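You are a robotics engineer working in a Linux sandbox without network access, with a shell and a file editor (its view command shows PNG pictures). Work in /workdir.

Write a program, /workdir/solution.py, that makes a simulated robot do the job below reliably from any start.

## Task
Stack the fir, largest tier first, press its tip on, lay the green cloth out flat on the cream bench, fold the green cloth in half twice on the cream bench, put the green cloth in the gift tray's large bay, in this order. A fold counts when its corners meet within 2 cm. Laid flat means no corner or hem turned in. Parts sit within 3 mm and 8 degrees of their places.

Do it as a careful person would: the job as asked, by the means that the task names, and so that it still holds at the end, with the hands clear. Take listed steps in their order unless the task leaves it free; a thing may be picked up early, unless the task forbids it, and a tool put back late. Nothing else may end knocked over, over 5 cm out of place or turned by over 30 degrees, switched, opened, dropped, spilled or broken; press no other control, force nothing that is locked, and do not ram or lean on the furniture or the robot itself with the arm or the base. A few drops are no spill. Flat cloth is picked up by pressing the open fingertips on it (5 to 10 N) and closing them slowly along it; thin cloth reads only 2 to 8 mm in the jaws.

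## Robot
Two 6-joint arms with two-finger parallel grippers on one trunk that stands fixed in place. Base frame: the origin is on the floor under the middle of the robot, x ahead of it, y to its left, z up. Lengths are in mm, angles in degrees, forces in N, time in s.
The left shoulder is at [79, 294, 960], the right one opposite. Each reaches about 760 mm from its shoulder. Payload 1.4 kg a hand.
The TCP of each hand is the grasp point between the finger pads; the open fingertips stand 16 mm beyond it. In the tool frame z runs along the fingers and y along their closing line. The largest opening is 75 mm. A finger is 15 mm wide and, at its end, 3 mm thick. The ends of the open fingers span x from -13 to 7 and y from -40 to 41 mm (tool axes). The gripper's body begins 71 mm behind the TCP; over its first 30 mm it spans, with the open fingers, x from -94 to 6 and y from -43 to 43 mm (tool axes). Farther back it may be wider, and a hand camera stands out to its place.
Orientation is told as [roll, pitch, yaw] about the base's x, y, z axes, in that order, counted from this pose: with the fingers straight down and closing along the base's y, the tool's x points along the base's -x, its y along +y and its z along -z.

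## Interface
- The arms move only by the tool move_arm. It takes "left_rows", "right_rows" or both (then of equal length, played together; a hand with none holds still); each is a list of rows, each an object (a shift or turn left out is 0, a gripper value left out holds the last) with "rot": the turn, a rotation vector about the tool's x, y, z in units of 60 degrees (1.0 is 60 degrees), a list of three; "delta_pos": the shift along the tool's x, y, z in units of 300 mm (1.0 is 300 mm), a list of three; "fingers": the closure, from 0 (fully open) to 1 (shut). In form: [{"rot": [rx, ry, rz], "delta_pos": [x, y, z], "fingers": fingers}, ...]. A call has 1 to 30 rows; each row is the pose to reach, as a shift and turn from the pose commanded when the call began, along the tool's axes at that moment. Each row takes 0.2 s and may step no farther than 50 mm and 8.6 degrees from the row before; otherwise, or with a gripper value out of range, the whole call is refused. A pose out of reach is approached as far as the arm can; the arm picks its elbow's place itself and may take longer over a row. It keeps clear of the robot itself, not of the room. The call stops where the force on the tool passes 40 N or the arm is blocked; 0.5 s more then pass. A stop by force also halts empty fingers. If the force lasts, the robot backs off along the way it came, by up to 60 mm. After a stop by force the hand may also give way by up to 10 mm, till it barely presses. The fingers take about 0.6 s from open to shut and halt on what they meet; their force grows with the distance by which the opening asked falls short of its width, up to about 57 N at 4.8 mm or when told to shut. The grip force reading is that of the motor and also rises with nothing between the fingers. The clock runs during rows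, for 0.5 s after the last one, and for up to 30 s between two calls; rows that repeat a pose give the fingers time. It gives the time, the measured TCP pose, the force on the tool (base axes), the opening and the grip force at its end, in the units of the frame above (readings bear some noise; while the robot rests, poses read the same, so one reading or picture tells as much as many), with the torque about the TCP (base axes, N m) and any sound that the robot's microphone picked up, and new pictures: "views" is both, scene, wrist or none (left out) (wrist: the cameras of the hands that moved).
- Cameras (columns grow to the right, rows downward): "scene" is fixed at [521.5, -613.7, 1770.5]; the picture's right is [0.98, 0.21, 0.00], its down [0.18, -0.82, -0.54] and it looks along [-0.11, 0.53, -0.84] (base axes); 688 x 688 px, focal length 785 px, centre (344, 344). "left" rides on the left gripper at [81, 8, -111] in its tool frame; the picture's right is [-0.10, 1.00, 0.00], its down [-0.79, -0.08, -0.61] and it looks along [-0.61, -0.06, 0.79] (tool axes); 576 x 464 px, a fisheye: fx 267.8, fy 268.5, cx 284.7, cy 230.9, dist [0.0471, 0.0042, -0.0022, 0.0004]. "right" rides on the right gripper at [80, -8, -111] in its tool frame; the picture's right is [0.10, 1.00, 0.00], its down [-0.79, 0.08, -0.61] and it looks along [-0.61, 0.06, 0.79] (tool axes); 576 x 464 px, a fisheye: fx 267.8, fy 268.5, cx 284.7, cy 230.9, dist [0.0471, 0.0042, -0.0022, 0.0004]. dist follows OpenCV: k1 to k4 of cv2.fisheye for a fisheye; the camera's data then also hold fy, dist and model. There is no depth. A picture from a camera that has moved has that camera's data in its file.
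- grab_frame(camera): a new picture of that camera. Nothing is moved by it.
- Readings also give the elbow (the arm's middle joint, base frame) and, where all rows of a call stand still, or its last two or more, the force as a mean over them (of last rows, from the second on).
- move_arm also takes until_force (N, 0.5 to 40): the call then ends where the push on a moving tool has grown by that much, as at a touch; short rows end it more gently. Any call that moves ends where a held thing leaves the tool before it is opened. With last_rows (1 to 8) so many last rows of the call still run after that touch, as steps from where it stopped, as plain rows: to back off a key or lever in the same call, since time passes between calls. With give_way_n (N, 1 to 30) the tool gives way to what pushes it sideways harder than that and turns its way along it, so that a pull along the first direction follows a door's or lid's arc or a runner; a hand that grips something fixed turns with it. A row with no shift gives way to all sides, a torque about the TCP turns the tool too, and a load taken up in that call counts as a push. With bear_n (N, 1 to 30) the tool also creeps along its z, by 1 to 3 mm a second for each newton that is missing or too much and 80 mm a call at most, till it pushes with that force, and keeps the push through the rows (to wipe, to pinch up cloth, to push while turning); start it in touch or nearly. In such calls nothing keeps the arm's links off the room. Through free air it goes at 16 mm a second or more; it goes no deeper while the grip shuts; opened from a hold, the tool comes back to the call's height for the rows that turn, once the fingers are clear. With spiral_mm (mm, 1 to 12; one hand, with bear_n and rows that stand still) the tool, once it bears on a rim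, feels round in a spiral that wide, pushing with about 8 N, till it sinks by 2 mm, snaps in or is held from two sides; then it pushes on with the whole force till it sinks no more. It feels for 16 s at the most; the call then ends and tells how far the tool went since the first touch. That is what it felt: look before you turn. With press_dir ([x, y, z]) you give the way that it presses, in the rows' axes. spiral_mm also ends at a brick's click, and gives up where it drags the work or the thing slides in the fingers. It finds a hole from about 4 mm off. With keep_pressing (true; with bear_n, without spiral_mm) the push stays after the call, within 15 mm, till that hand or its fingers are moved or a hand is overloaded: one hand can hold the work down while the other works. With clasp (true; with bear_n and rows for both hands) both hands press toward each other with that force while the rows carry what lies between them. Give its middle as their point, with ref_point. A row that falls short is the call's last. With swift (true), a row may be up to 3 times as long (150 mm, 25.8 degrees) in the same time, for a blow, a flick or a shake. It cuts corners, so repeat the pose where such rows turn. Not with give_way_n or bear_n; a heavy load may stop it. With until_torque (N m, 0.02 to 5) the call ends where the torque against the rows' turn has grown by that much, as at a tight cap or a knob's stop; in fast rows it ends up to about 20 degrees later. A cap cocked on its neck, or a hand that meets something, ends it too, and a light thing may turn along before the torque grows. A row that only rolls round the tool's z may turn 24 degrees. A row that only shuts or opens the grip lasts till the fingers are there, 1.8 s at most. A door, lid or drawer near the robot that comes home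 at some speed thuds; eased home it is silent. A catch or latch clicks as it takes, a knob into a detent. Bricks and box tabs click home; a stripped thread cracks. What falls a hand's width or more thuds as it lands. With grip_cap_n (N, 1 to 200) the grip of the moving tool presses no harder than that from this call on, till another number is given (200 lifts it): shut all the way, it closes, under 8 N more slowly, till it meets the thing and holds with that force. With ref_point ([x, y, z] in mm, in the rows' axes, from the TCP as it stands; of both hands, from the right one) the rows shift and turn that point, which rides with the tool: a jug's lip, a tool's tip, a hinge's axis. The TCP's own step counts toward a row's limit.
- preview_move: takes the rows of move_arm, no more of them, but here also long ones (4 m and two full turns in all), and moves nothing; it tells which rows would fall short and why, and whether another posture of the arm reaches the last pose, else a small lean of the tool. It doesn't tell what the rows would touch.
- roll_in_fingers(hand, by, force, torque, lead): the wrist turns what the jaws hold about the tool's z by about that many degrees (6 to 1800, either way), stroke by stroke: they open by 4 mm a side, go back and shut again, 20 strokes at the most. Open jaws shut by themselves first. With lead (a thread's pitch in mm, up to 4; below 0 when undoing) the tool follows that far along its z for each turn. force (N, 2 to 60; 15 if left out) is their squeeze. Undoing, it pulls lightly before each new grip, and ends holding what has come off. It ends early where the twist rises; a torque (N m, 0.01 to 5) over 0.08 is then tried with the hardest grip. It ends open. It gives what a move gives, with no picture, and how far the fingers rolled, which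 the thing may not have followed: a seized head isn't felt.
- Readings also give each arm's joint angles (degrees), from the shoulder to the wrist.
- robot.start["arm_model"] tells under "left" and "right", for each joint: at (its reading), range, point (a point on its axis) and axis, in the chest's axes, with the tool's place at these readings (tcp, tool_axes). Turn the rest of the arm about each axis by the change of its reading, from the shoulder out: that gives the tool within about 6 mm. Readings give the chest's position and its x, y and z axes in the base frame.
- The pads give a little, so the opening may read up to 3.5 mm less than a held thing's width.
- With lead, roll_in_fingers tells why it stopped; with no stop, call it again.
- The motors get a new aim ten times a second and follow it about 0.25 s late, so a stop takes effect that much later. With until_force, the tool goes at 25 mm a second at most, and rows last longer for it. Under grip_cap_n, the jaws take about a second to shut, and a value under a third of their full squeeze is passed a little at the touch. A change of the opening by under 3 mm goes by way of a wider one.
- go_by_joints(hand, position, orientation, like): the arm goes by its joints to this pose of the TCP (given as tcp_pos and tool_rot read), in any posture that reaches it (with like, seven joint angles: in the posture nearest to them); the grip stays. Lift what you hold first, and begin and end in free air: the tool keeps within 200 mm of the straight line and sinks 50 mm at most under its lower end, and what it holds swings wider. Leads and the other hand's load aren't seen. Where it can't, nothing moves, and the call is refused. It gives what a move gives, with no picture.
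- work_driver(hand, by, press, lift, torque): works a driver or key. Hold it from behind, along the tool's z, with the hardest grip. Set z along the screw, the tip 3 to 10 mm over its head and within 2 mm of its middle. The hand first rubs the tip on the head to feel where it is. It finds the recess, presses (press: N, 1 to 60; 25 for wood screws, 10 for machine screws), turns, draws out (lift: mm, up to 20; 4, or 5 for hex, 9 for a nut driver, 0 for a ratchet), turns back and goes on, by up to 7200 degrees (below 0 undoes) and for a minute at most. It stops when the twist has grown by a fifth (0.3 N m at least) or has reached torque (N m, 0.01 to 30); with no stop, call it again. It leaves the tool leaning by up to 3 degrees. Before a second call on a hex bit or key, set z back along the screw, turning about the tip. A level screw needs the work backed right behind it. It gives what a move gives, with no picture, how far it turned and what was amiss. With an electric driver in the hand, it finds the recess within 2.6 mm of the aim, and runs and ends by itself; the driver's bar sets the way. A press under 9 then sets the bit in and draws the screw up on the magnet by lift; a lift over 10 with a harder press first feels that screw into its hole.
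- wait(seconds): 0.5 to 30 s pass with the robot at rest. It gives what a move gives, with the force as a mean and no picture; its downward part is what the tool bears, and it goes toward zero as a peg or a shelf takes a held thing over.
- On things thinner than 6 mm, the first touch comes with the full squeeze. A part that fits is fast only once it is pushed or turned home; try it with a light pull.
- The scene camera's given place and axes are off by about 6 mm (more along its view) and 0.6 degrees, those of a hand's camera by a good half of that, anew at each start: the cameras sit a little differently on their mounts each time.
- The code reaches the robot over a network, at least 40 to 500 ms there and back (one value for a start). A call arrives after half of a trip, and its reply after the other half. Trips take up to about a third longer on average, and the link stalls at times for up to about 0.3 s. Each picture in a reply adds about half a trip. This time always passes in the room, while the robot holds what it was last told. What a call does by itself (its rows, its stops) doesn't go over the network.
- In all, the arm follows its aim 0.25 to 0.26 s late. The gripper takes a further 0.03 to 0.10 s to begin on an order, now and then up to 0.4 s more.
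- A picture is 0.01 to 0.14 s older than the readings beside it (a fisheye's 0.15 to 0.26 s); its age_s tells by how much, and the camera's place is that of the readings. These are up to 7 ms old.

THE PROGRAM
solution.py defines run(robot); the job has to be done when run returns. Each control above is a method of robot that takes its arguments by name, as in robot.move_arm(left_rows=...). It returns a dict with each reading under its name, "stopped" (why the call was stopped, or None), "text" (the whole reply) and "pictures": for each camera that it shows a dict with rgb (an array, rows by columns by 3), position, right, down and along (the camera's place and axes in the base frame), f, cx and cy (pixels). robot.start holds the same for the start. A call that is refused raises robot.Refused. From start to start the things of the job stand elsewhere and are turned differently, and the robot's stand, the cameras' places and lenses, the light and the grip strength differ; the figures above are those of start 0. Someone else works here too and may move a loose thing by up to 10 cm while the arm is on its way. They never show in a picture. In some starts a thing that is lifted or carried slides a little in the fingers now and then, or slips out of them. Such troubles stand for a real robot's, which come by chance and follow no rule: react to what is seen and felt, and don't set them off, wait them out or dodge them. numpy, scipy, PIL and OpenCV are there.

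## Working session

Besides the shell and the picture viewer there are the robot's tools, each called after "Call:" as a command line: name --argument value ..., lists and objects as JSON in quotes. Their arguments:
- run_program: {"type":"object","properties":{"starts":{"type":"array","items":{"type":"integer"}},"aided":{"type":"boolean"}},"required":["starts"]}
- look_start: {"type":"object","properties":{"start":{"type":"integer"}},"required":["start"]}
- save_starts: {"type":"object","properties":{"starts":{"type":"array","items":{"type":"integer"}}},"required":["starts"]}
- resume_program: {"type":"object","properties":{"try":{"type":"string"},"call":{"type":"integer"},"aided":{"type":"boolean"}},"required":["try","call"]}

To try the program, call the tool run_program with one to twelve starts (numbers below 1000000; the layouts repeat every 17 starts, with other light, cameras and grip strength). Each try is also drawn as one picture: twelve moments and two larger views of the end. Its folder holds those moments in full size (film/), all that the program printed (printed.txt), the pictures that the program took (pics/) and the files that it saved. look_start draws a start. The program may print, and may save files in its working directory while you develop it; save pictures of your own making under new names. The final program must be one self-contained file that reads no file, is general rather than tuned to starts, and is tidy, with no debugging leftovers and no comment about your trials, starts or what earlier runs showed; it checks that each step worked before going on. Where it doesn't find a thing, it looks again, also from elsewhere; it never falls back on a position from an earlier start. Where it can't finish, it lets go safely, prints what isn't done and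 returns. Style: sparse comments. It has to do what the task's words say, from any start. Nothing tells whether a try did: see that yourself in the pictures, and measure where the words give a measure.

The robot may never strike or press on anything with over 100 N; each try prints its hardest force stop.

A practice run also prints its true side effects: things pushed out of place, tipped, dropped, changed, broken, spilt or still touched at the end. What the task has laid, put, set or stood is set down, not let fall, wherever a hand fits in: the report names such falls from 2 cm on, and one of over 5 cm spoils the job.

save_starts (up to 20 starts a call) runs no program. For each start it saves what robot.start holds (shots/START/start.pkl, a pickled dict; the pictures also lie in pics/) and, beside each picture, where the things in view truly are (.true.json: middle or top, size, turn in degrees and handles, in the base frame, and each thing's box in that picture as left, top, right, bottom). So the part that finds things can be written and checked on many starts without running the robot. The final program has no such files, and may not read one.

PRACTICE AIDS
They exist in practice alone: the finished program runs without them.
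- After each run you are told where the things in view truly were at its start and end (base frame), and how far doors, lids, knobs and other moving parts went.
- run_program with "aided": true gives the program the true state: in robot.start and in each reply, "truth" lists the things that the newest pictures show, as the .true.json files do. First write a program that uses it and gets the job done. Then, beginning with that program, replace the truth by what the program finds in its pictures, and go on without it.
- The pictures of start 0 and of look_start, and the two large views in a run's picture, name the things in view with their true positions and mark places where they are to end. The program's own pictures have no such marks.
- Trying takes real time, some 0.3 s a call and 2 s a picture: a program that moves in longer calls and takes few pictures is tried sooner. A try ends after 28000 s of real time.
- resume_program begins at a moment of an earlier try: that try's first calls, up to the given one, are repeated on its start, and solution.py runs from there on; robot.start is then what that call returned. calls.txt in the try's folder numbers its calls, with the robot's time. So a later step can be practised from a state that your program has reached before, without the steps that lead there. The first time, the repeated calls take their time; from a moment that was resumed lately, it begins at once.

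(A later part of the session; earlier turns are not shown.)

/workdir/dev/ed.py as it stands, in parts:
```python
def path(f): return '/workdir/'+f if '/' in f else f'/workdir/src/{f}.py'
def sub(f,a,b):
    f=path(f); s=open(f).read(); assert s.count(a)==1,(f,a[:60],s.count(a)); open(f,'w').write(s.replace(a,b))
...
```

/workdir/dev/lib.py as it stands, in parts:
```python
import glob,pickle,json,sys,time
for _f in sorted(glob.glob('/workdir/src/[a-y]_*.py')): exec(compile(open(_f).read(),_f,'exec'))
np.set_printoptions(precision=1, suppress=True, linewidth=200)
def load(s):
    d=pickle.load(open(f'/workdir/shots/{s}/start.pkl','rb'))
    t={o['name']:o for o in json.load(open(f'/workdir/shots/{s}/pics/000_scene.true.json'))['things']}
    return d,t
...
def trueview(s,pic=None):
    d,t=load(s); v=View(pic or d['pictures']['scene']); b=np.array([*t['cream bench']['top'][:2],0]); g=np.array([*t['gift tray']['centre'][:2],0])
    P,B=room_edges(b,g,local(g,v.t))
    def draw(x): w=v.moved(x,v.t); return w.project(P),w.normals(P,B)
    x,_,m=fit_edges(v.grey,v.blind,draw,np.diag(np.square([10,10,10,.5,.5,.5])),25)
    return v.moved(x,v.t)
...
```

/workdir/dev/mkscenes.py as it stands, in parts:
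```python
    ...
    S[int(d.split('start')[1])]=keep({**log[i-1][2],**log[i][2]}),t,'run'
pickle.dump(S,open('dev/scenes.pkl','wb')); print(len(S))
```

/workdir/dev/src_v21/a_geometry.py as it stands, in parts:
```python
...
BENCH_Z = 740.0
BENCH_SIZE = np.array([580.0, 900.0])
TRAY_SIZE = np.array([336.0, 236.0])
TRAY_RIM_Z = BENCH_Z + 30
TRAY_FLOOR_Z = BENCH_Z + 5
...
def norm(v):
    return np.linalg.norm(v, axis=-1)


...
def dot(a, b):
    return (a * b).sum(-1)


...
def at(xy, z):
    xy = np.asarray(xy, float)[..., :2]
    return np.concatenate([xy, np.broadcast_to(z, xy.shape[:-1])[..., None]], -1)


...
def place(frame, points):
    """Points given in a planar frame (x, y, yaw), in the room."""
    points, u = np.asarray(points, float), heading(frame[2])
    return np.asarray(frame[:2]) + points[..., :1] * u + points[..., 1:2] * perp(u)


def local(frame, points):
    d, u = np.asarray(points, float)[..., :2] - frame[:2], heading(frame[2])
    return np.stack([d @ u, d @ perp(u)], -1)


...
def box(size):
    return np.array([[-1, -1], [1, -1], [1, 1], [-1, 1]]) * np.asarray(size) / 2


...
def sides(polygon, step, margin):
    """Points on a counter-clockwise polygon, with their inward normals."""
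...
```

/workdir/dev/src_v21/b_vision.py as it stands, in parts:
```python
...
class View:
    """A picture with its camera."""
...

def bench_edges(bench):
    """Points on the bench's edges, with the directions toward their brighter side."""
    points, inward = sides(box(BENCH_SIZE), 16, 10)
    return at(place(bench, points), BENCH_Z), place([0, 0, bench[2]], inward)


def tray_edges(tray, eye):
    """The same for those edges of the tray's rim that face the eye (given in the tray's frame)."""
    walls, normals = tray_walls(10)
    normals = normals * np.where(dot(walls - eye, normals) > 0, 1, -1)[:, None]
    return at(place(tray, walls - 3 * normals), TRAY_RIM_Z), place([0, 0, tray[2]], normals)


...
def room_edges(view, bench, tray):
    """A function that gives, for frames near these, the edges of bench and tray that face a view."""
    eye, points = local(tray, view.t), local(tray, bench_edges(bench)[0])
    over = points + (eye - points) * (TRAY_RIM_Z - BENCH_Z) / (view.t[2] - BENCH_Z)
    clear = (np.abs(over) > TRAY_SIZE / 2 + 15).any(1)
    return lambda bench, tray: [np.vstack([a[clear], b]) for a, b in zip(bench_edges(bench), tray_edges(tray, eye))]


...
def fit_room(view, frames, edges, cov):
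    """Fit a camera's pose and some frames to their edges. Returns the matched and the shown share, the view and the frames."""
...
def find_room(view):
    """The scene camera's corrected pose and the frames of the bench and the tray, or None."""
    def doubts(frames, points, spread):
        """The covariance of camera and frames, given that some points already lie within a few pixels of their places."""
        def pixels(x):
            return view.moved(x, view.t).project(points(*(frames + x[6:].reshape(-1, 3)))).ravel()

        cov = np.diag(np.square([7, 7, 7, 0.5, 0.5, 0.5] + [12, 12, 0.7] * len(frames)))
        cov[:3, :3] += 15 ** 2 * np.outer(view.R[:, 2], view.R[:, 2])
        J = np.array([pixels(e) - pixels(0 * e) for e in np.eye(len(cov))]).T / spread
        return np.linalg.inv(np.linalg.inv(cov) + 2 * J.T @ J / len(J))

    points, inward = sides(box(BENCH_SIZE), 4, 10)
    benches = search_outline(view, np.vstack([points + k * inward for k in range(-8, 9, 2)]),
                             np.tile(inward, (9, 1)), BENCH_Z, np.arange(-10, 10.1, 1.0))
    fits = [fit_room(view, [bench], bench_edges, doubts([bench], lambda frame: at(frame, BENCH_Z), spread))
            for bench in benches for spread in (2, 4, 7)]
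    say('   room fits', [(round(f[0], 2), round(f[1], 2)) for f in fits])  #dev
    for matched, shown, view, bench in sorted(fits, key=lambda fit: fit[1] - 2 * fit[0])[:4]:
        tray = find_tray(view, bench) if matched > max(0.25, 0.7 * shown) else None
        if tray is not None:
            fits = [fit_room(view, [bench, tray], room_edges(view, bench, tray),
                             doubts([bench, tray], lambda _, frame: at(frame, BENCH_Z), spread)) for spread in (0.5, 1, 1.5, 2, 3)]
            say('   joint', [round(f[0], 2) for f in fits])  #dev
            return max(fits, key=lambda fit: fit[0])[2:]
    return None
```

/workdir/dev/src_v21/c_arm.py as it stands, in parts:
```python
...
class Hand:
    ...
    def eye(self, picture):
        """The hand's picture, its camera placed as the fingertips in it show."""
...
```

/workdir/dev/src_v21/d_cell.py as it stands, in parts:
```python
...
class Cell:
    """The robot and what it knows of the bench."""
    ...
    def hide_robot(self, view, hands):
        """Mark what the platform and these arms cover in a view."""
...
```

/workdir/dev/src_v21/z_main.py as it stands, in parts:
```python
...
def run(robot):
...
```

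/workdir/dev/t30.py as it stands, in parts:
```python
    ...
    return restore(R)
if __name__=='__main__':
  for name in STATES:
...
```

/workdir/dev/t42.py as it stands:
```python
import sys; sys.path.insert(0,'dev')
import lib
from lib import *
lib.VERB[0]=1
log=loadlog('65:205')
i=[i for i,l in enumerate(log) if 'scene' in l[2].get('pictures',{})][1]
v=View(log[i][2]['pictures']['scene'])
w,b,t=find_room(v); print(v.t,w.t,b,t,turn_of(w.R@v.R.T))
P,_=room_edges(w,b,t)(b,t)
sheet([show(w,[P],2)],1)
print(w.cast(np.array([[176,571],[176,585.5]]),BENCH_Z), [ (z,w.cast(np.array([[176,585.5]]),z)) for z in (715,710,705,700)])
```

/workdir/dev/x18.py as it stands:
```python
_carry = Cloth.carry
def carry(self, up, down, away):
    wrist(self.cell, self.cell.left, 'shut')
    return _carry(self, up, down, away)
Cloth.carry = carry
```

```bash
cd /workdir; cat src/h_cloth.py src/z_main.py
```

```text
# --------------------------------------------------------------- the cloth

NEAREST = 214.0  # the least x at which the fingers clear the robot's platform
OVERHANG = 29.0
NIP_OFF_EDGE = 8.0
NIP_OFF_HEM = 50.0
CREASE_BITE = 18.0
CREASE_SLANT = 12.0  # with more, the hand's camera would brush the fir


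class Cloth:
    """Flattens the cloth, folds it twice and lays it into the tray."""

    def __init__(self, cell):
        self.cell = cell
        self.size, self.height = CLOTH_SIZE, 1.0
        self.sheet = self.doubted = None

    def note(self, views, expected):
        """Take the cloth's shape from some views. Returns the points of its outline where it is hidden, or None."""
        outline = find_outline(views, self.cell.bench, BENCH_Z + self.height)
        if outline is None:
            return None
        beyond = at(outline + 5 * outward_normals(outline), BENCH_Z + self.height)
        hidden = np.all([view.sample(view.blind, beyond) for view in views], 0)
        self.sheet = Sheet(outline, ~hidden & self.cell.on_bench(outline, 3 + self.height), self.size, expected)
        seen(self, views[-1]); say('hidden', hidden.sum())  #dev
        return outline[hidden]

    def look(self, expected=None):
        """Find the cloth with the scene camera or, once it is thick, from straight above. The hands look at what stays hidden."""
        cell = self.cell
        points = cell.bench_points() if expected is None else at(
            place(expected, grid(-self.size / 2 - 45, self.size / 2 + 60, 30).reshape(-1, 2)), BENCH_Z)
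        views = [cell.peer(expected) if self.height > 5 else cell.overlook(points)]
        hidden = self.note(views, expected)
        for spot in place(cell.bench, [[-50, 250], [-50, 0], [0, -280]]):
            if hidden is not None and len(hidden) < min(10 * self.height, 22):
                return
            views.append(cell.peer(spot if hidden is None else hidden[cdist(hidden, hidden).sum(1).argmin()]))
            say('NOTE peer')  #dev
            hidden = self.note(views, expected)
        if hidden is None:
            raise Failed('the cloth was not found')

    def still_there(self, view):
        """Whether a hand's view has the cloth where it was. A doubt that a fresh look did not bear out is dropped."""
        middle = self.sheet.frame[:2]
        there = self.sheet.shows_in(view) or self.doubted is not None and norm(middle - self.doubted) < 6
        self.doubted = None if there else middle
        return there

    def has_room(self, frame, size, margin):
        """Whether a flat sheet would lie on the bench, clear of the tray."""
        hems = place(frame, sides(box(size), 40, 0)[0])
        return (self.cell.on_bench(hems, margin).all()
                and (np.abs(local(self.cell.tray, hems)) - TRAY_SIZE / 2).max(1).min() > margin + 18)

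    def places(self, ideal, middle, size):
        """A few frames near an ideal one from which a sheet, its middle so far along, has room."""
        shifts = np.array([[x, y, yaw] for x in range(-40, 101, 10) for y in range(-120, 201, 20) for yaw in (-12, 0, 12)], float)
        found = []
        for frame in ideal + shifts[np.argsort(norm(shifts * [1, 0.5, 3]))]:
            if all(norm((frame - other) * [1, 0.6, 2.5]) > 28 for other in found) and self.has_room(ahead(frame, middle), size, 20):
                found.append(frame)
        return found[:10]

    def flatten(self):
        self.cell.note_tray(self.cell.overlook(self.cell.bench_points()))
        self.look()
        before, stretched = np.inf, 0
        for attempt in range(12):
            depth, normal = self.sheet.flap()
            lack = np.tile(self.size, 2) - self.sheet.hems
            if depth < 14 + 2 * np.clip(attempt - 2, 0, 4):
                if lack.max() < 10 + 6 * stretched and (self.size - self.sheet.measured).max() < 12:
                    return
                if stretched < 2 and self.stretch(np.roll(self.sheet.corners, -lack.argmax(), 0)[:2], lack.max()):
                    stretched += 1
                    continue
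                # A hem is turned in or pleated. Of the two that it may be, the farther one was not draped last.
                normal = heading(wrap(self.sheet.frame[2] + 90 * lack.argmax(), 180))
            if attempt < 11:
                step('d')  #dev
                self.drape(normal, shake=depth > max(0.6 * before, 40) and normal[0] < -0.6)
            before = depth
        raise Failed('the cloth does not lie flat')

    def stretch(self, corners, lack):
        """Pull a rucked hem taut by its corners. Tells whether the hands reach them."""
        spots = self.sheet.spots(13, 3)
        pins = spots[cdist(corners, spots).argmin(1)]
        ways = finger_ways(self.cell, np.linspace(pins, pins + (lack / 2 + 7) * unit(pins - pins.mean(0)), 4, axis=1))
        say('NOTE', 'stretch%d' % lack, bool(ways))  #dev
        if ways:
            self.tow(ways, [self.sheet.frame] * 4, 5)
        return bool(ways)

    def drape(self, normal, shake):
        """Let one side hang over the near edge, held by two fingers, so that it falls open, and draw it up again."""
        cell = self.cell
        edge = cell.bench[0] - BENCH_SIZE[0] / 2
        nearest = NEAREST + max(0, *(hand.bias[0] - 3 for hand in cell.hands))
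        yaw = wrap(bearing(-normal))
        yaw -= np.clip(yaw, -12, 12)
        for attempt, offset in enumerate((0, 0, -30, 30, 0, -60)):
            frame, size, corners = self.sheet.facing(yaw)
            spots, yaw = self.sheet.spots(24, 5), frame[2]
            pins = spots[cdist(corners[1:3], spots).argmin(1)]
            hold = np.array([*pins.mean(0), yaw + wrap(bearing(pins[1] - pins[0]) - 90 - yaw)])
            front, side = local(frame, hold)
            spread = np.clip(size[1] + 9 - norm(corners[2] - corners[1]), 6, 20) * unit(pins - hold[:2]) / 2
            ways = None
            for y in (125, 150, 100, 175, 70) if abs(hold[2]) < 20 + 3 * attempt else ():
                frames = stages(hold, np.array([max(edge + 22, nearest + 4 * max(attempt - 1, 0)), y + side, 0.0]),
                                np.array([max(edge + 20, 255) + size[0] / 2 + front, y + side, hold[2] - yaw]))
                ways = finger_ways(cell, carried(pins, frames) + np.linspace(0, spread, len(frames), axis=1))
                say('drape', hold, y, spread[0], bool(ways))  #dev
                if ways:
                    break
            if not ways:
                yaw += self.shift(hold, np.array([edge - local(hold, self.sheet.outline)[:, 0].min() + 5, 125 + offset + side, 0.0]))
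            elif self.tow(ways, frames, 10, frames[:, 0].argmin(), shake):
                return
        raise Failed('the hands cannot take hold of the cloth')

    def shift(self, frame, goal):
        """Slide the cloth under a finger or two, so that a frame on it comes nearer to a goal. Returns the turn made."""
        cell, sheet = self.cell, self.sheet
        mass, ring = sheet.spots(0, 30), sheet.outline - 28 * outward_normals(sheet.outline)
        spots = sheet.spots(22, 8)
        spots = spots[np.unique(cdist(np.vstack([sheet.corners, ring[::35]]), spots).argmin(1))]
        start = np.array([*mass.mean(0), frame[2]])
        end = np.array([*place(goal, local(frame, start)), goal[2]])
        most = np.clip(end[2] - start[2], -95, 95)
        for count, share, swing in ((2, most / (end[2] - start[2] + 1e-9) if abs(most) > 10 else 1, most), (2, 1, most / 2), (1, 1, 0)):
            frames = stages(start, start + [*share * (end - start)[:2], swing])
            tracks = [track for track in carried(spots, frames) if cell.on_bench(track, 15).all() and track[:, 0].min() > NEAREST]
            moved = carried(mass, frames)
            options = sorted((option for option in itertools.combinations(tracks, count) if count == 1 or norm(option[0][0] - option[1][0]) > 130),
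                             key=lambda option: strain(moved, option))
            for option in options[:40]:
                ways = finger_ways(cell, option)
                if ways:
                    say('shift', frames[0], frames[-1], [local(sheet.frame, t[0]) for t in option], 'strain', round(strain(moved, option)), round(strain(moved, options[0])))  #dev
                    return swing * self.tow(ways, frames, 7)
        raise Failed('the cloth is out of reach')

    def tow(self, ways, frames, force, halt=0, shake=False):
        """Move the cloth through some frames under the shut fingers, and look at it. Tells whether it was there."""
        expected = self.sheet.frame
        there = self.approach({hand: (*way[0], 0) for hand, way in ways.items()})
        if there:
            reached = frames[self.slide(ways, force, halt, shake)]
            self.leave(ways)
            expected = np.array([*place(reached, local(frames[0], expected)), expected[2] + reached[2] - frames[0][2]])
        self.look(expected)
        return there

    def slide(self, ways, force, halt, shake):
        """Bear on the cloth along some ways, with a halt or a shake at one pose. Returns the index of the pose reached."""
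        aims = self.cell.press({hand: way[0] for hand, way in ways.items()}, force)
        offsets = {hand: aims[hand][0] - way[0][0] for hand, way in ways.items()}
        last = min(map(len, ways.values())) - 1
        for k, end in itertools.pairwise([*range(0, halt, 3), *range(halt, last, 3), last]):
            if shake and k == halt:
                say('NOTE shake')  #dev
                self.cell.drive({hand: [(hand.aim[0] + [x, 0, 0], hand.aim[1], 0) for x in [70, 70, 0, 0] * 3 + [0] * 4]
                                 for hand in ways}, swift=True)
            legs = {hand: way[k:end + 1] for hand, way in ways.items()}
            go = self.cell.follow if end < last else self.proceed
            if not go({hand: [hand.pushing(p + offsets[hand], R, force, unit(p - q)) for (q, _), (p, R) in zip(leg, leg[1:])]
                       for hand, leg in legs.items()}, step=15, rest=2):
                # Cloth that hangs over the edge would fall if let go, so a finger that has dug in only eases off.
                offsets = {hand: (offset[2] + 2 * (hand.force[2] > force)) * UP for hand, offset in offsets.items()}
                say('NOTE jam')  #dev
                continue
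            lags = {hand: leg[-1][0] - hand.pose[0] for hand, leg in legs.items() if offsets[hand][2] < HOVER}
            say('   lags', list(lags.values()))  #dev
            for hand, lag in lags.items():
                # Too much push does no harm, too little loses the cloth. A finger that has lost it drags on the bench.
                lack = 0.35 * (force - hand.force[2]) + 0.3 * (lag[2] + offsets[hand][2])
                level = offsets[hand] + 0.5 * (lag - np.mean(list(lags.values()), 0) * (len(lags) - 1))
                offsets[hand] = at(np.clip(level, -12, 12), offsets[hand][2] - np.clip(lack, -0.3 if hand.force[2] < force + 10 else -1.5, 2.5))
            if len(lags) > 1 and end != halt and max(map(norm, lags.values())) > 24:
                offsets[max(lags, key=lambda hand: norm(lags[hand]))] = HOVER * UP
        return np.argmin(sum(norm([p for p, _ in way] - hand.pose[0]) for hand, way in ways.items()))

    def fold_hanging(self):
        """Lift the cloth by the line of the crease, so that the halves hang together, and lay it on its side."""
        force = 9
        for _ in range(7):
            frame, (length, width), corners = self.sheet.facing(0)
            folded, ends = np.array([length / 2, width]), corners.reshape(2, 2, 2).mean(1)
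            start = np.array([*ends.mean(0), bearing(ends[1] - ends[0]) - 90])
            goals = self.places(np.array([360, frame[1], 0]), length / 4 - 10, folded)
            plan = length < width and plan_hoist(self.cell, along(*ends[::-1], 999, 22), start, goals, length / 2 - 15)
            if not plan:
                goal = self.places(np.array([420, 0, 0]), 0, sorted(self.size))[0]
                self.shift(frame, goal + [0, 0, np.copysign(90, frame[2]) * (length > width)])
            elif self.pinch(plan[0], force):
                crease = self.carry(*plan[1])
                self.size, self.height = folded, 3.0
                self.look(ahead([*crease, 0], length / 4 - 10))
                return self.check_fold()
            else:
                force = min(force + 1, 13)
                self.look(self.sheet.frame)
            if self.sheet.flap()[0] > 25 or (np.tile(self.size, 2) - self.sheet.hems).max() > 13:
                self.flatten()
        raise Failed('the hands cannot take hold of the cloth')

    def check_fold(self):
        """Layers that are askew or fall short show as an outline of the wrong size or with a corner missing."""
        say('NOTE', 'chk%+d%+d,%d' % (*(self.sheet.measured - self.size), self.sheet.flap()[0]))  #dev
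        if np.abs(self.sheet.measured - self.size).max() > 28 or self.sheet.flap()[0] > 40:
            raise Failed('the corners of the fold do not meet')
        self.size = self.sheet.size = self.sheet.measured

    def off_edge(self, point):
        """How far a point is beyond the bench's left edge."""
        return local(self.cell.bench, point)[1] - BENCH_SIZE[1] / 2

    def edge_grip(self, spot, yaw):
        """Position, slope and slant for the left hand where a line from a spot crosses the left edge, or None."""
        cell = self.cell
        p = at(spot + (self.off_edge(spot) - NIP_OFF_EDGE) * heading(yaw), BENCH_Z + 1)
        for slope, slant in itertools.product((20, 26, 32), (45, 52, 38)):
            R = bite(-90, slope, slant)
            balls = hand_balls(p, R, 60)
            if (all(slack('left', *cell.left.as_read(q, R)) > 3 and cell.clearance(cell.left, q, R, 60, alone=True) > 3
                    for q in (p, p + 30 * UP, at(p - 55 * R[:, 2], p[2])))
                    and block_gap(balls[norm(balls[:, :3] - p) > 45], (cell.bench, BENCH_SIZE, 0, BENCH_Z)) > 2):
                return p, slope, slant
        return None

    def push(self, finger, goal):
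        """Slide and turn the cloth under one finger, from one frame to another."""
        frames = stages(finger, (finger + 3 * goal) / 4, goal)
        ways = finger_ways(self.cell, [frames[:, :2]], frames[:, 2] - finger[2])
        say('push', finger, goal, bool(ways))  #dev
        if not ways:
            raise Failed('the cloth is out of reach')
        return self.tow(ways, frames, 5)

    def clamp(self, hand, tip, R, least):
        """Bring the upper finger down on the lower one, which stays at a point. Tells whether flat layers are held."""
        self.proceed({hand: [jaw_pose(tip, R, gap) for gap in np.linspace(hand.gap, 0, int(hand.gap / 5) + 1)[1:]]}, rest=3)
        say('PINCH', [hand.width]); wrist(self.cell, hand, 'in')  #dev
        return least < hand.width < 6

    def nip(self, p, R):
        """Scoop up what hangs over the edge with the left hand's lower finger, and clamp it."""
        cell, hand = self.cell, self.cell.left

        def way(*places):
            return [jaw_pose(p - at(out * unit(R[:2, 2]), -rise), R, 60) for out, rise in places]

        cell.travel(hand, *way((45, 40))[0], views='wrist')
        view = cell.glance(hand)
        stash(cell, 'edge', view)  #dev
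        if not self.still_there(view):
            return False
        cell.follow({hand: way((62, 0), (55, -33), (3, -33))}, step=14, rest=1)
        cell.follow({hand: way((4, -20), (10, -9), (10, 1), (0, 1))}, step=7, rest=1)
        wrist(cell, hand, 'in')  #dev
        if self.clamp(hand, p + 2 * UP, R, 1.5):
            return True
        cell.follow({hand: way((0, 1), (3, -33), (55, -33), (55, 50))}, step=7)
        return False

    def take_end(self):
        """Slide the strip's left end out over the bench's edge and take both its layers."""
        for attempt in range(12):
            frame, _, corners = self.sheet.facing(-90)
            hem, across = unit(corners[3] - corners[2]), -NIP_OFF_HEM * perp(heading(frame[2]))
            if self.off_edge(corners[3]) < -5 or not attempt:
                length = norm(corners[3] - corners[2])
            spot = corners[2] + length * hem + across
            grip, short = self.edge_grip(spot, frame[2]), OVERHANG - self.off_edge(spot)
            say('edge', spot, frame, length, round(short), grip)  #dev
            if abs(frame[2] + 90) > 10 or not grip:
                self.shift(frame, np.array([440, min(frame[1], 150), -90]))
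            elif abs(short) > 3 + attempt / 4:
                # A long tow straightens the strip, so it is measured again before its end goes out of sight.
                finger = ahead(frame, max(OVERHANG, OVERHANG - short) + 22 - length / 2)
                self.push(finger, finger + [0, short - OVERHANG - 14 if short > 75 else short + np.sign(short), 0])
            elif self.nip(grip[0], bite(-90, *grip[1:])):
                return *grip, norm(grip[0][:2] - spot)
            else:
                self.look(self.sheet.frame)
        raise Failed('the cloth cannot be taken at the edge')

    def fold_over(self):
        """Take the strip's left end and lay it on its right end."""
        hand = self.cell.left
        p, slope, slant, inward = self.take_end()
        frame, size, corners = self.sheet.facing(-90)
        yaw = frame[2]
        # Steeper jaws take a deeper bite.
        q = at(place([*corners[2], yaw], [(20 - slope) / 2 - inward, -NIP_OFF_HEM - 2]), p[2])
        forward, span = unit(q - p), norm(q - p)
        say('grip', inward, -50, q)  #dev
        knots = [(p + 0.13 * span * forward + 0.15 * span * UP, slope + 20), ((p + q) / 2 + 0.42 * span * UP, 90)]
        knots += [(q + a * forward + b * UP, angle) for a, b, angle in ((-27, 75, 130), (-5, 45, 140), (0, 14, 145))]
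        way = [(spot, bite(yaw, angle, slant - 90 - yaw)) for spot, angle in knots]
        self.proceed({hand: way}, step=10, rest=2)
        q, R = way[-1]
        wrist(self.cell, hand, 'down')  #dev
        self.let_go(hand, [(q + a * forward + b * UP, R) for a, b in ((0, 4), (20, 6), (42, 10), (50, 70))], 16)
        self.size, self.height = size * [0.5, 1] - [5, 0], 9.0
        self.look(ahead([*corners[1:3].mean(0), yaw], -self.size[0] / 2))
        self.check_fold()

    def let_go(self, hand, way, gap):
        """Open the jaws a little and draw them out from under the cloth."""
        self.proceed({hand: [(*pose, gap) for pose in tilted_way(hand, way)]}, step=10)

    def swing_round(self, frame, goals):
        """Draw the packet round to one of some goals under a finger, set where the bench's friction does not twist it."""
        mass, spots = self.sheet.spots(0, 15), self.sheet.spots(26, 8)
        crushing = np.maximum(45 - self.size[0] / 2 - local(frame, spots)[:, 0], 0)
        options = []
        for goal in goals:
            frames = arc(frame, goal)
            drag = unit(carried(mass, frames[:2])[:, 1] - mass)
            torque = np.abs(dot(mass - spots[:, None], perp(drag)).mean(1))
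            cost = torque + crushing - 0.2 * (spots - mass.mean(0)) @ unit(drag.mean(0)) + 0.1 * norm(goal - goals.mean(0))
            options.append((cost.min(), spots[cost.argmin()], frames))
        for cost, spot, frames in sorted(options, key=lambda option: option[0]):
            ways = finger_ways(self.cell, [carried(spot, frames)], frames[:, 2] - frame[2])
            if ways:
                say('swing', frame, frames[-1], local(frame, spot), round(cost), [h.side for h in ways])  #dev
                return (frames[-1, 2] - frame[2]) * self.tow(ways, frames, 5)
        raise Failed('the cloth is out of reach')

    @staticmethod
    def crease_way(nose, slope):
        """The right hand before the bulge, under it, lifting it, and shut on it."""
        entry, rise = max(slope, 28), max(35 - slope, 5)
        return [jaw_pose(at(ahead(nose, s), BENCH_Z + z), bite(nose[2], angle, CREASE_SLANT, 90), gap) for s, z, angle, gap in
                ((-16, 3, entry, 55), (CREASE_BITE, 3, entry, 55), (CREASE_BITE, rise, slope, 55), (CREASE_BITE, rise, slope, 0))]

    def take_crease(self, nose, slope):
        """Lift the bulge of the second crease on the right hand's lower finger, and clamp it."""
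        cell, hand = self.cell, self.cell.right
        way = self.crease_way(nose, slope)
        if not self.approach({hand: way[0]}):
            return False
        offset = (cell.press({hand: way[0][:2]}, 2)[hand][0] - way[0][0]) * UP
        before, under, lifted, shut = ((p + offset, R, gap) for p, R, gap in way)
        self.proceed({hand: [before, before, under, under, under, lifted]}, step=3, swing=3)
        if self.clamp(hand, *shut[:2], 1.1):
            return True
        cell.follow({hand: [lifted, under, before, (before[0] + HOVER * UP, before[1])]}, step=7)
        return False

    def haul(self, nose, slope, bay):
        """Draw the packet low over the rim, so that it never hangs, and let go of it on the bay's floor."""
        hand = self.cell.right
        start, aside = local(bay, hand.pose[0])
        rim, end = BAY_SIZE / 2, CREASE_BITE - self.size[0] / 2 - 9
        way = []
        for s in np.linspace(start, end, 21)[1:]:
            share = np.interp(s, [rim, start], [0, 1])
            z = np.interp(s, [end, end + 40, rim - 50, rim + 30, start - 30, start], [19, 39, 52, 52, 25, 18])
            way.append((at(place(bay, [s, share ** 2 * (aside + 24) - 24]), BENCH_Z + z),
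                        bite(bay[2] + share * (nose[2] - bay[2]), np.interp(s, [end, end + 60, start - 120, start], [66, 60, 50, slope]), CREASE_SLANT, 90)))
        way = tilted_way(hand, way)
        self.proceed({hand: way}, step=12, rest=2)
        self.let_go(hand, [(at(ahead(bay, end - back), BENCH_Z + z), way[-1][1]) for back, z in ((0, 22), (13, 39), (25, 63), (30, 100))], 24)

    def pack(self):
        """Turn the packet's second crease toward the tray, take it there and draw it into the large bay."""
        cell = self.cell
        bay, yaw, slope = np.array([*place(cell.tray, BAY_CENTRE), cell.tray[2] + 90]), -90.0, 17.0
        yaw, slope = VAR.get('pack', (yaw, slope))  #dev
        for _ in range(10):
            say('NOTE', 'bay%d' % np.abs(local(bay, self.sheet.outline)).max())  #dev
            if np.abs(local(bay, self.sheet.outline)).max() < BAY_SIZE / 2 + 7:
                return self.check_fold()
            frame, _, corners = self.sheet.facing(yaw)
            # Toward the first crease the bulge's inner loop lies close to its outer one.
            nose, yaw = at(corners[[0, 3]].mean(0) - 20 * perp(heading(frame[2])), frame[2]), frame[2]
            distance, aside = local(bay, nose)
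            say('nose', nose, distance, aside)  #dev
            if distance < 30:
                self.push(ahead(nose, 45), at(place(bay, [40 - self.size[0] / 2, -24]), bay[2]))
            elif not (abs(yaw - bay[2]) < 20 and distance > 190 and abs(aside + 20) < 70
                      and all(cell.right.reaches(*pose[:2]) and cell.clearance(cell.right, *pose, alone=True) > 8 for pose in self.crease_way(nose, slope))):
                halfway = abs(yaw - bay[2]) > 110
                spots = place(bay, grid([405, -50], [470 + 40 * halfway, 31], 20).reshape(-1, 2))
                yaw += self.swing_round(frame, at(spots, bay[2] + halfway * (yaw - bay[2]) / 2))
            elif self.take_crease(nose, slope):
                self.haul(nose, slope, bay)
                self.look(bay)
            else:
                # Steeper jaws reach farther over the bulge, but draw its upper layers along.
                slope = min(slope + 8, 60)
                self.look(self.sheet.frame)
        raise Failed('the cloth is not in the bay')

    def approach(self, poses):
        """Bring the hands over some poses (position, rotation, gap). Tells whether they see the cloth where it was."""
        cell = self.cell
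        cell.make_way(cell.other(next(iter(poses))))
        for hand, (p, R, gap) in poses.items():
            cell.warm_up(hand)
            if not cell.travel(hand, p + HOVER * UP, R, gap, views='wrist'):
                return False
            view = cell.glance(hand)
            stash(cell, 'hover', view, outline=self.sheet.outline, gripper=np.packbits(view.gripper))  #dev
            if not self.still_there(view):
                return False
        return True

    def leave(self, hands):
        self.cell.follow({hand: tilted_way(hand, [(at(hand.pose[0], BENCH_Z + z), hand.pose[1]) for z in (5, 20, 35, 50)])[1:]
                          for hand in hands}, step=16)

    def pinch(self, poses, force):
        """Gather a ridge of cloth in each hand."""
        if not self.approach({hand: (*pose, PINCH_GAP) for hand, pose in poses.items()}):
            return False
        aims = self.cell.press(poses, force)
        # Unless both fingertips bear alike, one drags the cloth along and the ridge forms off the middle.
        for _ in range(5):
            torques = {hand: hand.torque @ R[:, 0] for hand, (_, R) in aims.items()}
            say('   torques', np.array(list(torques.values())) * 100)  #dev
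            if max(map(abs, torques.values())) < 0.08:
                break
            aims = {hand: (p, R @ turn([2.5 * torques[hand], 0, 0])) for hand, (p, R) in aims.items()}
            self.cell.follow({hand: [hand.pushing(*pose, force)] for hand, pose in aims.items()}, rest=2)
        # The hands draw apart a little, so that the ridge between them forms taut and straight.
        middle = np.mean([p for p, _ in poses.values()], 0)
        self.proceed({hand: [(*hand.pushing(p + 3 * t * unit(p - middle), R, force), (1 - t) * PINCH_GAP) for t in np.arange(1, 9) / 8]
                      for hand, (p, R) in aims.items()}, rest=1)
        say('PINCH', [hand.width for hand in poses])  #dev
        if all(hand.width > HELD_WIDTH for hand in poses):
            return True
        self.proceed({hand: [(p + 5 * UP, R), (p + 5 * UP, R, 25)] for hand, (p, R) in poses.items()}, rest=1)
        self.leave(poses)
        return False

    def proceed(self, ways, **options):
        """Follow some ways, going on after a stop or two. Tells whether the hands got to their ends."""
        for _ in range(3):
            if self.cell.follow(ways, **options):
                return True
            done = np.argmin(np.sum([[norm(p - hand.pose[0]) + sum(abs(g - hand.width) for g in gap) for p, _, *gap in way]
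                                     for hand, way in ways.items()], 0))
            ways = {hand: way[min(done + 1, len(way) - 1):] for hand, way in ways.items()}
        return False

    def carry(self, up, down, away):
        """Hoist the pinched cloth, lay it down and let go. Returns where its crease lies."""
        self.proceed(up, step=24, rest=4)
        snap(self, 'top')  #dev
        self.proceed(down, step=16, rest=1)
        snap(self, 'landed')  #dev
        ends = {hand: way[-1] for hand, way in down.items()}
        self.proceed({hand: [(p + (2 + 8 * abs(R[2, 1])) * UP, R, 16)] for hand, (p, R) in ends.items()}, rest=2)
        self.proceed(away, step=10)
        return np.mean([p[:2] for p, _ in ends.values()], 0)


def withdraw(cell):
    """Set down whatever the hands hold and take them clear of the bench."""
    for hand in cell.hands:
        try:
            p, R = hand.pose
            if hand.gap < 1 and hand.width > HELD_WIDTH:
                cell.glide(hand, at(p, BENCH_Z + 6), R, step=10, until_force=15)
                cell.grip(hand, min(hand.width + 20, 75))
            hand.load = 0.0
            cell.make_way(hand)
        except cell.robot.Refused as refusal:
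            print(f'The {hand.side} hand could not withdraw: {refusal}')


def run(robot):
    cell = Cell(robot)
    cloth = Cloth(cell)
    steps = [('find the bench', cell.learn_room), ('stack the fir and press its tip on', Fir(cell).build),
             ('lay the cloth flat', cloth.flatten), ('fold it once', cloth.fold_hanging),
             ('fold it again', cloth.fold_over), ('put it in the large bay', cloth.pack)]
    try:
        while steps:
            step(' pgfcbr'[len(steps)])  #dev
            steps[0][1]()
            steps.pop(0)
    except (Failed, robot.Refused) as reason:
        print(f'Stopped, since {reason}. Not done: {", ".join(name for name, _ in steps)}.')
    withdraw(cell)
```

```bash
cd /workdir; cat > dev/t43.py <<'EOF'
import sys; sys.path.insert(0,'dev')
import lib
from lib import *
from multiprocessing import Pool
S=pickle.load(open('dev/scenes.pkl','rb'))
d0,_=load(0)
class Rb: pass
def one(k):
    reply,truth,kind=S[k]
    r=Rb(); r.start=dict(reply); r.start.setdefault('arm_model',d0['arm_model'])
    try:
        c=Cell(r)
    except Exception as e:
        return k,repr(e)
    v=c.hide_robot(View(reply['pictures']['scene']),c.hands)
    room=find_room(v)
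    if not room: return k,None
    w,b,t=room
    tb=np.array(truth['cream bench']['top'][:2]); tt=np.array(truth['gift tray']['centre'][:2])
    return k,np.r_[local(t,b[:2])-(tb-tt), b[2]-t[2], b[:2]-tb, b[2], w.t-v.t]
if __name__=='__main__':
    t0=time.time()
    ks=sorted(S) if len(sys.argv)<3 else [int(a) for a in sys.argv[2:]]
    with Pool(2) as p: R=dict(p.map(one,ks,4))
    pickle.dump(R,open(f'dev/room_{sys.argv[1]}.pkl','wb'))
    bad=[k for k in R if not isinstance(R[k],np.ndarray)]
    print('none',[(k,S[k][2],R[k]) for k in bad][:12],len(bad))
    A=np.array([R[k] for k in R if k not in bad])
    print('mean',A.mean(0),'\nsd',A.std(0), time.time()-t0)
    for k in R:
        if k not in bad and (norm(R[k][:2])>5 or len(ks)<10): print(k,S[k][2],R[k])
EOF
python3 -c "
import pickle
S=pickle.load(open('dev/scenes.pkl','rb'))
r,t,k=S[205]; print(k,list(r),list(t)); print(t['cream bench'],t['gift tray'])
"; OMP_NUM_THREADS=1 OPENBLAS_NUM_THREADS=1 timeout 100 python3 dev/t43.py x 205 0 1 2
```

```text
run ['stopped', 'text', 'time_s', 'left_tcp_pos', 'left_tool_rot', 'left_wrist_force', 'left_ft_torque', 'left_grip_width', 'left_gripper_force', 'left_joint angles', 'left_elbow', 'right_tcp_pos', 'right_tool_rot', 'right_wrist_force', 'right_ft_torque', 'right_grip_width', 'right_gripper_force', 'right_joint angles', 'right_elbow', "right joints allow a turn about the tool's z of", 'chest position', 'chest axes', 'truth', 'taken', 'pictures'] ['largest fir tier', 'large fir tier', 'middle fir tier', 'small fir tier', 'smallest fir tier', 'fir tip', 'green cloth', 'cream bench', "gift tray's large bay", 'fir tree foot', 'gift tray']
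{'name': 'cream bench', 'top': [457.0, -45.0, 740.0], 'size': [890.0, 570.0], 'yaw': -90.0} {'name': 'gift tray', 'centre': [382.0, -340.0, 755.0], 'size': [236.0, 336.0, 30.0], 'yaw': -90.0, 'tilt': 0, 'foot_top_z': [740.0, 770.0]}
none [] 0
mean [  0.6  -5.5   0.1   1.1 -18.7   0.2  -1.8 -11.6  15.2] 
sd [ 1.7  9.4  0.2  3.5 17.   0.3  1.8 12.5 12.7] 15.808380365371704
205 run [  3.5 -21.8   0.4   2.4 -47.7   0.6  -4.  -14.8  31.7]
0 shot [-0.3  0.2 -0.  -4.4 -4.4  0.4 -3.2 -1.8  1.6]
1 shot [ -0.2  -0.2  -0.    5.2 -13.2  -0.3  -0.2   0.9   4.2]
2 shot [ -0.5  -0.1   0.    1.2  -9.5   0.    0.2 -30.6  23.4]
```

```bash
cd /workdir; cp -r src dev/src_v22; cat > /tmp/prof.py <<'EOF'
import sys; sys.path.insert(0,'dev')
sys.argv=['a']
import t43, cProfile, pstats
cProfile.run('t43.one(205)','/tmp/p.out')
pstats.Stats('/tmp/p.out').sort_stats('cumtime').print_stats(14)
EOF
OMP_NUM_THREADS=1 OPENBLAS_NUM_THREADS=1 python3 /tmp/prof.py | tail -22
```

```text
         1403609 function calls (1403003 primitive calls) in 6.067 seconds

   Ordered by: cumulative time
   List reduced from 355 to 14 due to restriction <14>

   ncalls  tottime  percall  cumtime  percall filename:lineno(function)
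        1    0.000    0.000    6.067    6.067 {built-in method builtins.exec}
        1    0.002    0.002    6.067    6.067 <string>:1(<module>)
        1    0.000    0.000    6.065    6.065 /workdir/dev/t43.py:8(one)
        1    0.000    0.000    5.859    5.859 /workdir/src/b_vision.py:224(find_room)
       21    0.345    0.016    3.334    0.159 /workdir/src/b_vision.py:90(fit_edges)
       17    0.008    0.000    3.193    0.188 /workdir/src/b_vision.py:213(fit_room)
        2    0.040    0.020    2.454    1.227 /workdir/src/b_vision.py:168(search_outline)
       62    2.067    0.033    2.067    0.033 {matchTemplate}
      190    0.015    0.000    1.978    0.010 /workdir/src/b_vision.py:96(linearise)
     1778    0.022    0.000    1.872    0.001 /workdir/src/b_vision.py:215(draw)
        1    0.000    0.000    1.827    1.827 /workdir/src/b_vision.py:195(find_tray)
     2517    0.076    0.000    1.094    0.000 /workdir/src/a_geometry.py:112(sides)
     1783    0.010    0.000    1.000    0.001 /workdir/src/b_vision.py:140(bench_edges)
      616    0.014    0.000    0.759    0.001 /workdir/src/b_vision.py:165(<lambda>)
```

```bash
cd /workdir; sed -i "s#glob.glob('/workdir/src/\[a-y\]_\*.py')#glob.glob(__import__('os').environ.get('SRC','/workdir/src')+'/[a-y]_*.py')#" dev/lib.py; head -2 dev/lib.py; (SRC=/workdir/dev/src_v22 OMP_NUM_THREADS=1 OPENBLAS_NUM_THREADS=1 nohup python3 dev/t43.py base > dev/room_base.txt 2>&1 &) ; python3 dev/t42.py
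```

```text
import glob,pickle,json,sys,time
for _f in sorted(glob.glob(__import__('os').environ.get('SRC','/workdir/src')+'/[a-y]_*.py')): exec(compile(open(_f).read(),_f,'exec'))
   room fits [(np.float64(0.9), np.float64(1.0)), (np.float64(0.9), np.float64(1.0)), (np.float64(0.87), np.float64(1.0)), (np.float64(0.43), np.float64(1.0)), (np.float64(0.9), np.float64(1.0)), (np.float64(0.9), np.float64(1.0)), (np.float64(0.64), np.float64(1.0)), (np.float64(0.57), np.float64(1.0)), (np.float64(0.7), np.float64(1.0)), (np.float64(0.9), np.float64(1.0)), (np.float64(0.86), np.float64(1.0)), (np.float64(0.89), np.float64(1.0))]
   tray fit 0.85 1.0
   joint [np.float64(0.88), np.float64(0.83), np.float64(0.92), np.float64(0.88), np.float64(0.89)]
[  335.6 -1250.4  1591.7] [  332.3 -1269.3  1602.4] [458.3 -67.2  -0. ] [ 381.6 -361.8   -0.1] [-0.3 -0.2 -0.1]
[[ 168.5 -516.9]
 [ 170.8 -538.5]] [(715, array([[ 166.1, -517.3]])), (710, array([[ 165.1, -513.1]])), (705, array([[ 164.2, -508.9]])), (700, array([[ 163.3, -504.6]]))]
```

View /workdir/dev/a.jpg

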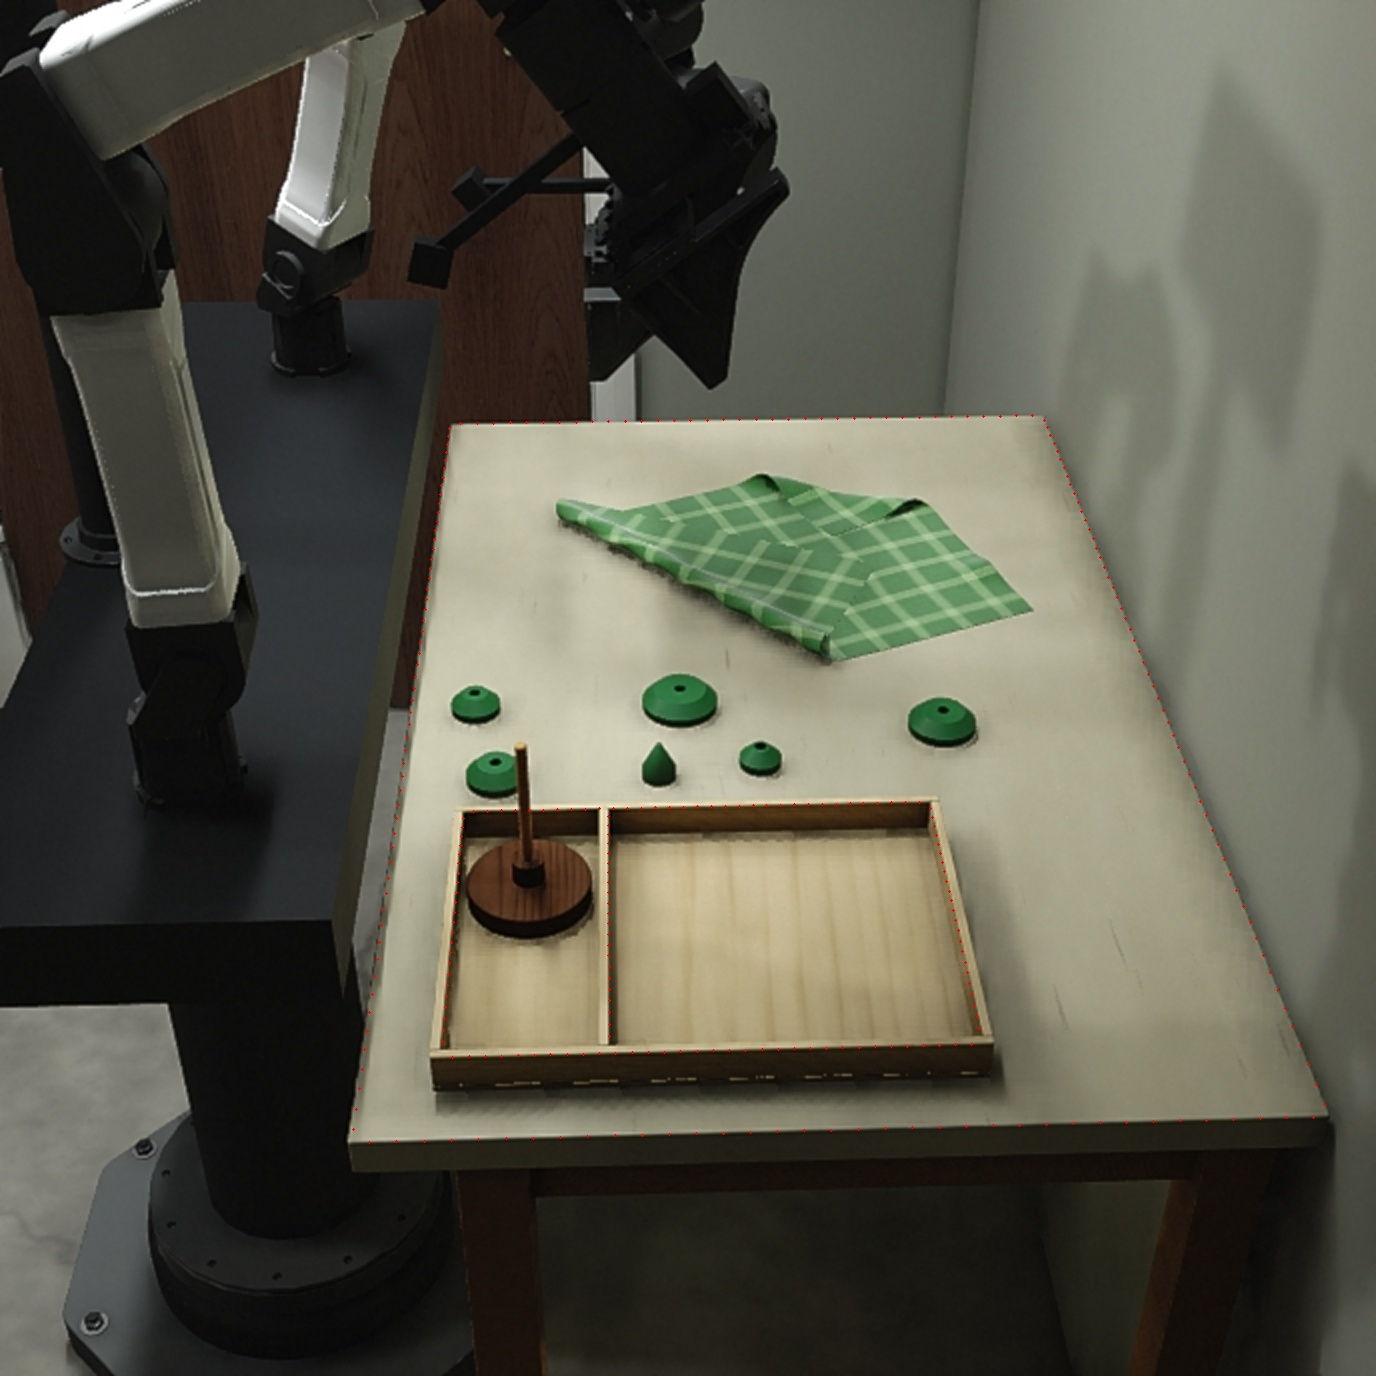

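```bash
cd /workdir; cat dev/ed.py; python3 - <<'EOF'
import sys; sys.path.insert(0,'dev')
from ed import *
sub('b_vision','''def bench_edges(bench):
    """Points on the bench's edges, with the directions toward their brighter side."""
    points, inward = sides(box(BENCH_SIZE), 16, 10)
    return at(place(bench, points), BENCH_Z), place([0, 0, bench[2]], inward)
''','''def bench_edges(bench, eye):
    """Points on the slab's edges that an eye (given in the bench's frame) sees, with the directions toward their brighter side."""
    points, inward = sides(box(BENCH_SIZE), 16, 10)
    lower = np.flatnonzero(dot(points - eye, inward) > 200)[::2]
    points, inward = place(bench, points), place([0, 0, bench[2]], inward)
    return np.vstack([at(points, BENCH_Z), at(points[lower], BENCH_Z - BENCH_SLAB)]), np.vstack([inward, inward[lower]])
''')
sub('b_vision','''"""The same for those edges of the tray's rim that face the eye (given in the tray's frame)."""''','''"""The same for those edges of the tray's rim that face the eye."""''')
sub('b_vision','''    eye, points = local(tray, view.t), local(tray, bench_edges(bench)[0])
    over = points + (eye - points) * (TRAY_RIM_Z - BENCH_Z) / (view.t[2] - BENCH_Z)
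    clear = (np.abs(over) > TRAY_SIZE / 2 + 15).any(1)
    return lambda bench, tray: [np.vstack([a[clear], b]) for a, b in zip(bench_edges(bench), tray_edges(tray, eye))]
''','''    bench_eye, tray_eye = local(bench, view.t), local(tray, view.t)
    points = local(tray, bench_edges(bench, bench_eye)[0])
    over = points + (tray_eye - points) * (TRAY_RIM_Z - BENCH_Z) / (view.t[2] - BENCH_Z)
    clear = (np.abs(over) > TRAY_SIZE / 2 + 15).any(1)
    return lambda bench, tray: [np.vstack([a[clear], b]) for a, b in zip(bench_edges(bench, bench_eye), tray_edges(tray, tray_eye))]
''')
sub('b_vision','''    points, inward = sides(box(BENCH_SIZE), 4, 10)
    benches =''','''    def fit_bench(bench, spread):
        return fit_room(view, [bench], lambda frame: bench_edges(frame, local(bench, view.t)),
                        doubts([bench], lambda frame: at(frame, BENCH_Z), spread))

    points, inward = sides(box(BENCH_SIZE), 4, 10)
    benches =''')
sub('b_vision','''    fits = [fit_room(view, [bench], bench_edges, doubts([bench], lambda frame: at(frame, BENCH_Z), spread))
            for bench in benches for spread in (2, 4, 7)]
''','''    fits = [fit_bench(bench, spread) for bench in benches for spread in (2, 4, 7)]
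''')
sub('a_geometry','''BENCH_SIZE = np.array([580.0, 900.0])
''','''BENCH_SIZE = np.array([580.0, 900.0])
BENCH_SLAB = 25.0
''')
EOF
grep -n "bench_edges" src/*.py dev/xlib.py dev/x18.py; OMP_NUM_THREADS=1 OPENBLAS_NUM_THREADS=1 timeout 200 python3 dev/t43.py x 205 0 1 2
```

```text
def path(f): return '/workdir/'+f if '/' in f else f'/workdir/src/{f}.py'
def sub(f,a,b):
    f=path(f); s=open(f).read(); assert s.count(a)==1,(f,a[:60],s.count(a)); open(f,'w').write(s.replace(a,b))
def between(f,a,b,new):
    f=path(f); s=open(f).read(); assert s.count(a)==1,(f,a,s.count(a)); i=s.index(a); j=s.index(b,i) if b else len(s); open(f,'w').write(s[:i]+new+s[j:])
src/b_vision.py:140:def bench_edges(bench, eye):
src/b_vision.py:165:    points = local(tray, bench_edges(bench, bench_eye)[0])
src/b_vision.py:168:    return lambda bench, tray: [np.vstack([a[clear], b]) for a, b in zip(bench_edges(bench, bench_eye), tray_edges(tray, tray_eye))]
src/b_vision.py:240:        return fit_room(view, [bench], lambda frame: bench_edges(frame, local(bench, view.t)),
none [] 0
mean [ -0.3  -0.3  -0.   -0.  -16.2   0.   -1.  -16.1   9.1] 
sd [ 0.2  0.3  0.   3.8 10.2  0.3  1.1  9.8  8.6] 32.46031212806702
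205 run [ 0.  -0.4 -0.  -2.9 -8.6  0.  -1.  -4.9  7. ]
0 shot [ -0.3   0.2  -0.   -4.  -12.5   0.4  -2.9  -9.9   1.7]
1 shot [ -0.2  -0.4  -0.    5.5 -33.7  -0.3  -0.4 -19.3   4.1]
2 shot [ -0.5  -0.5   0.    1.3 -10.    0.    0.2 -30.4  23.6]
```

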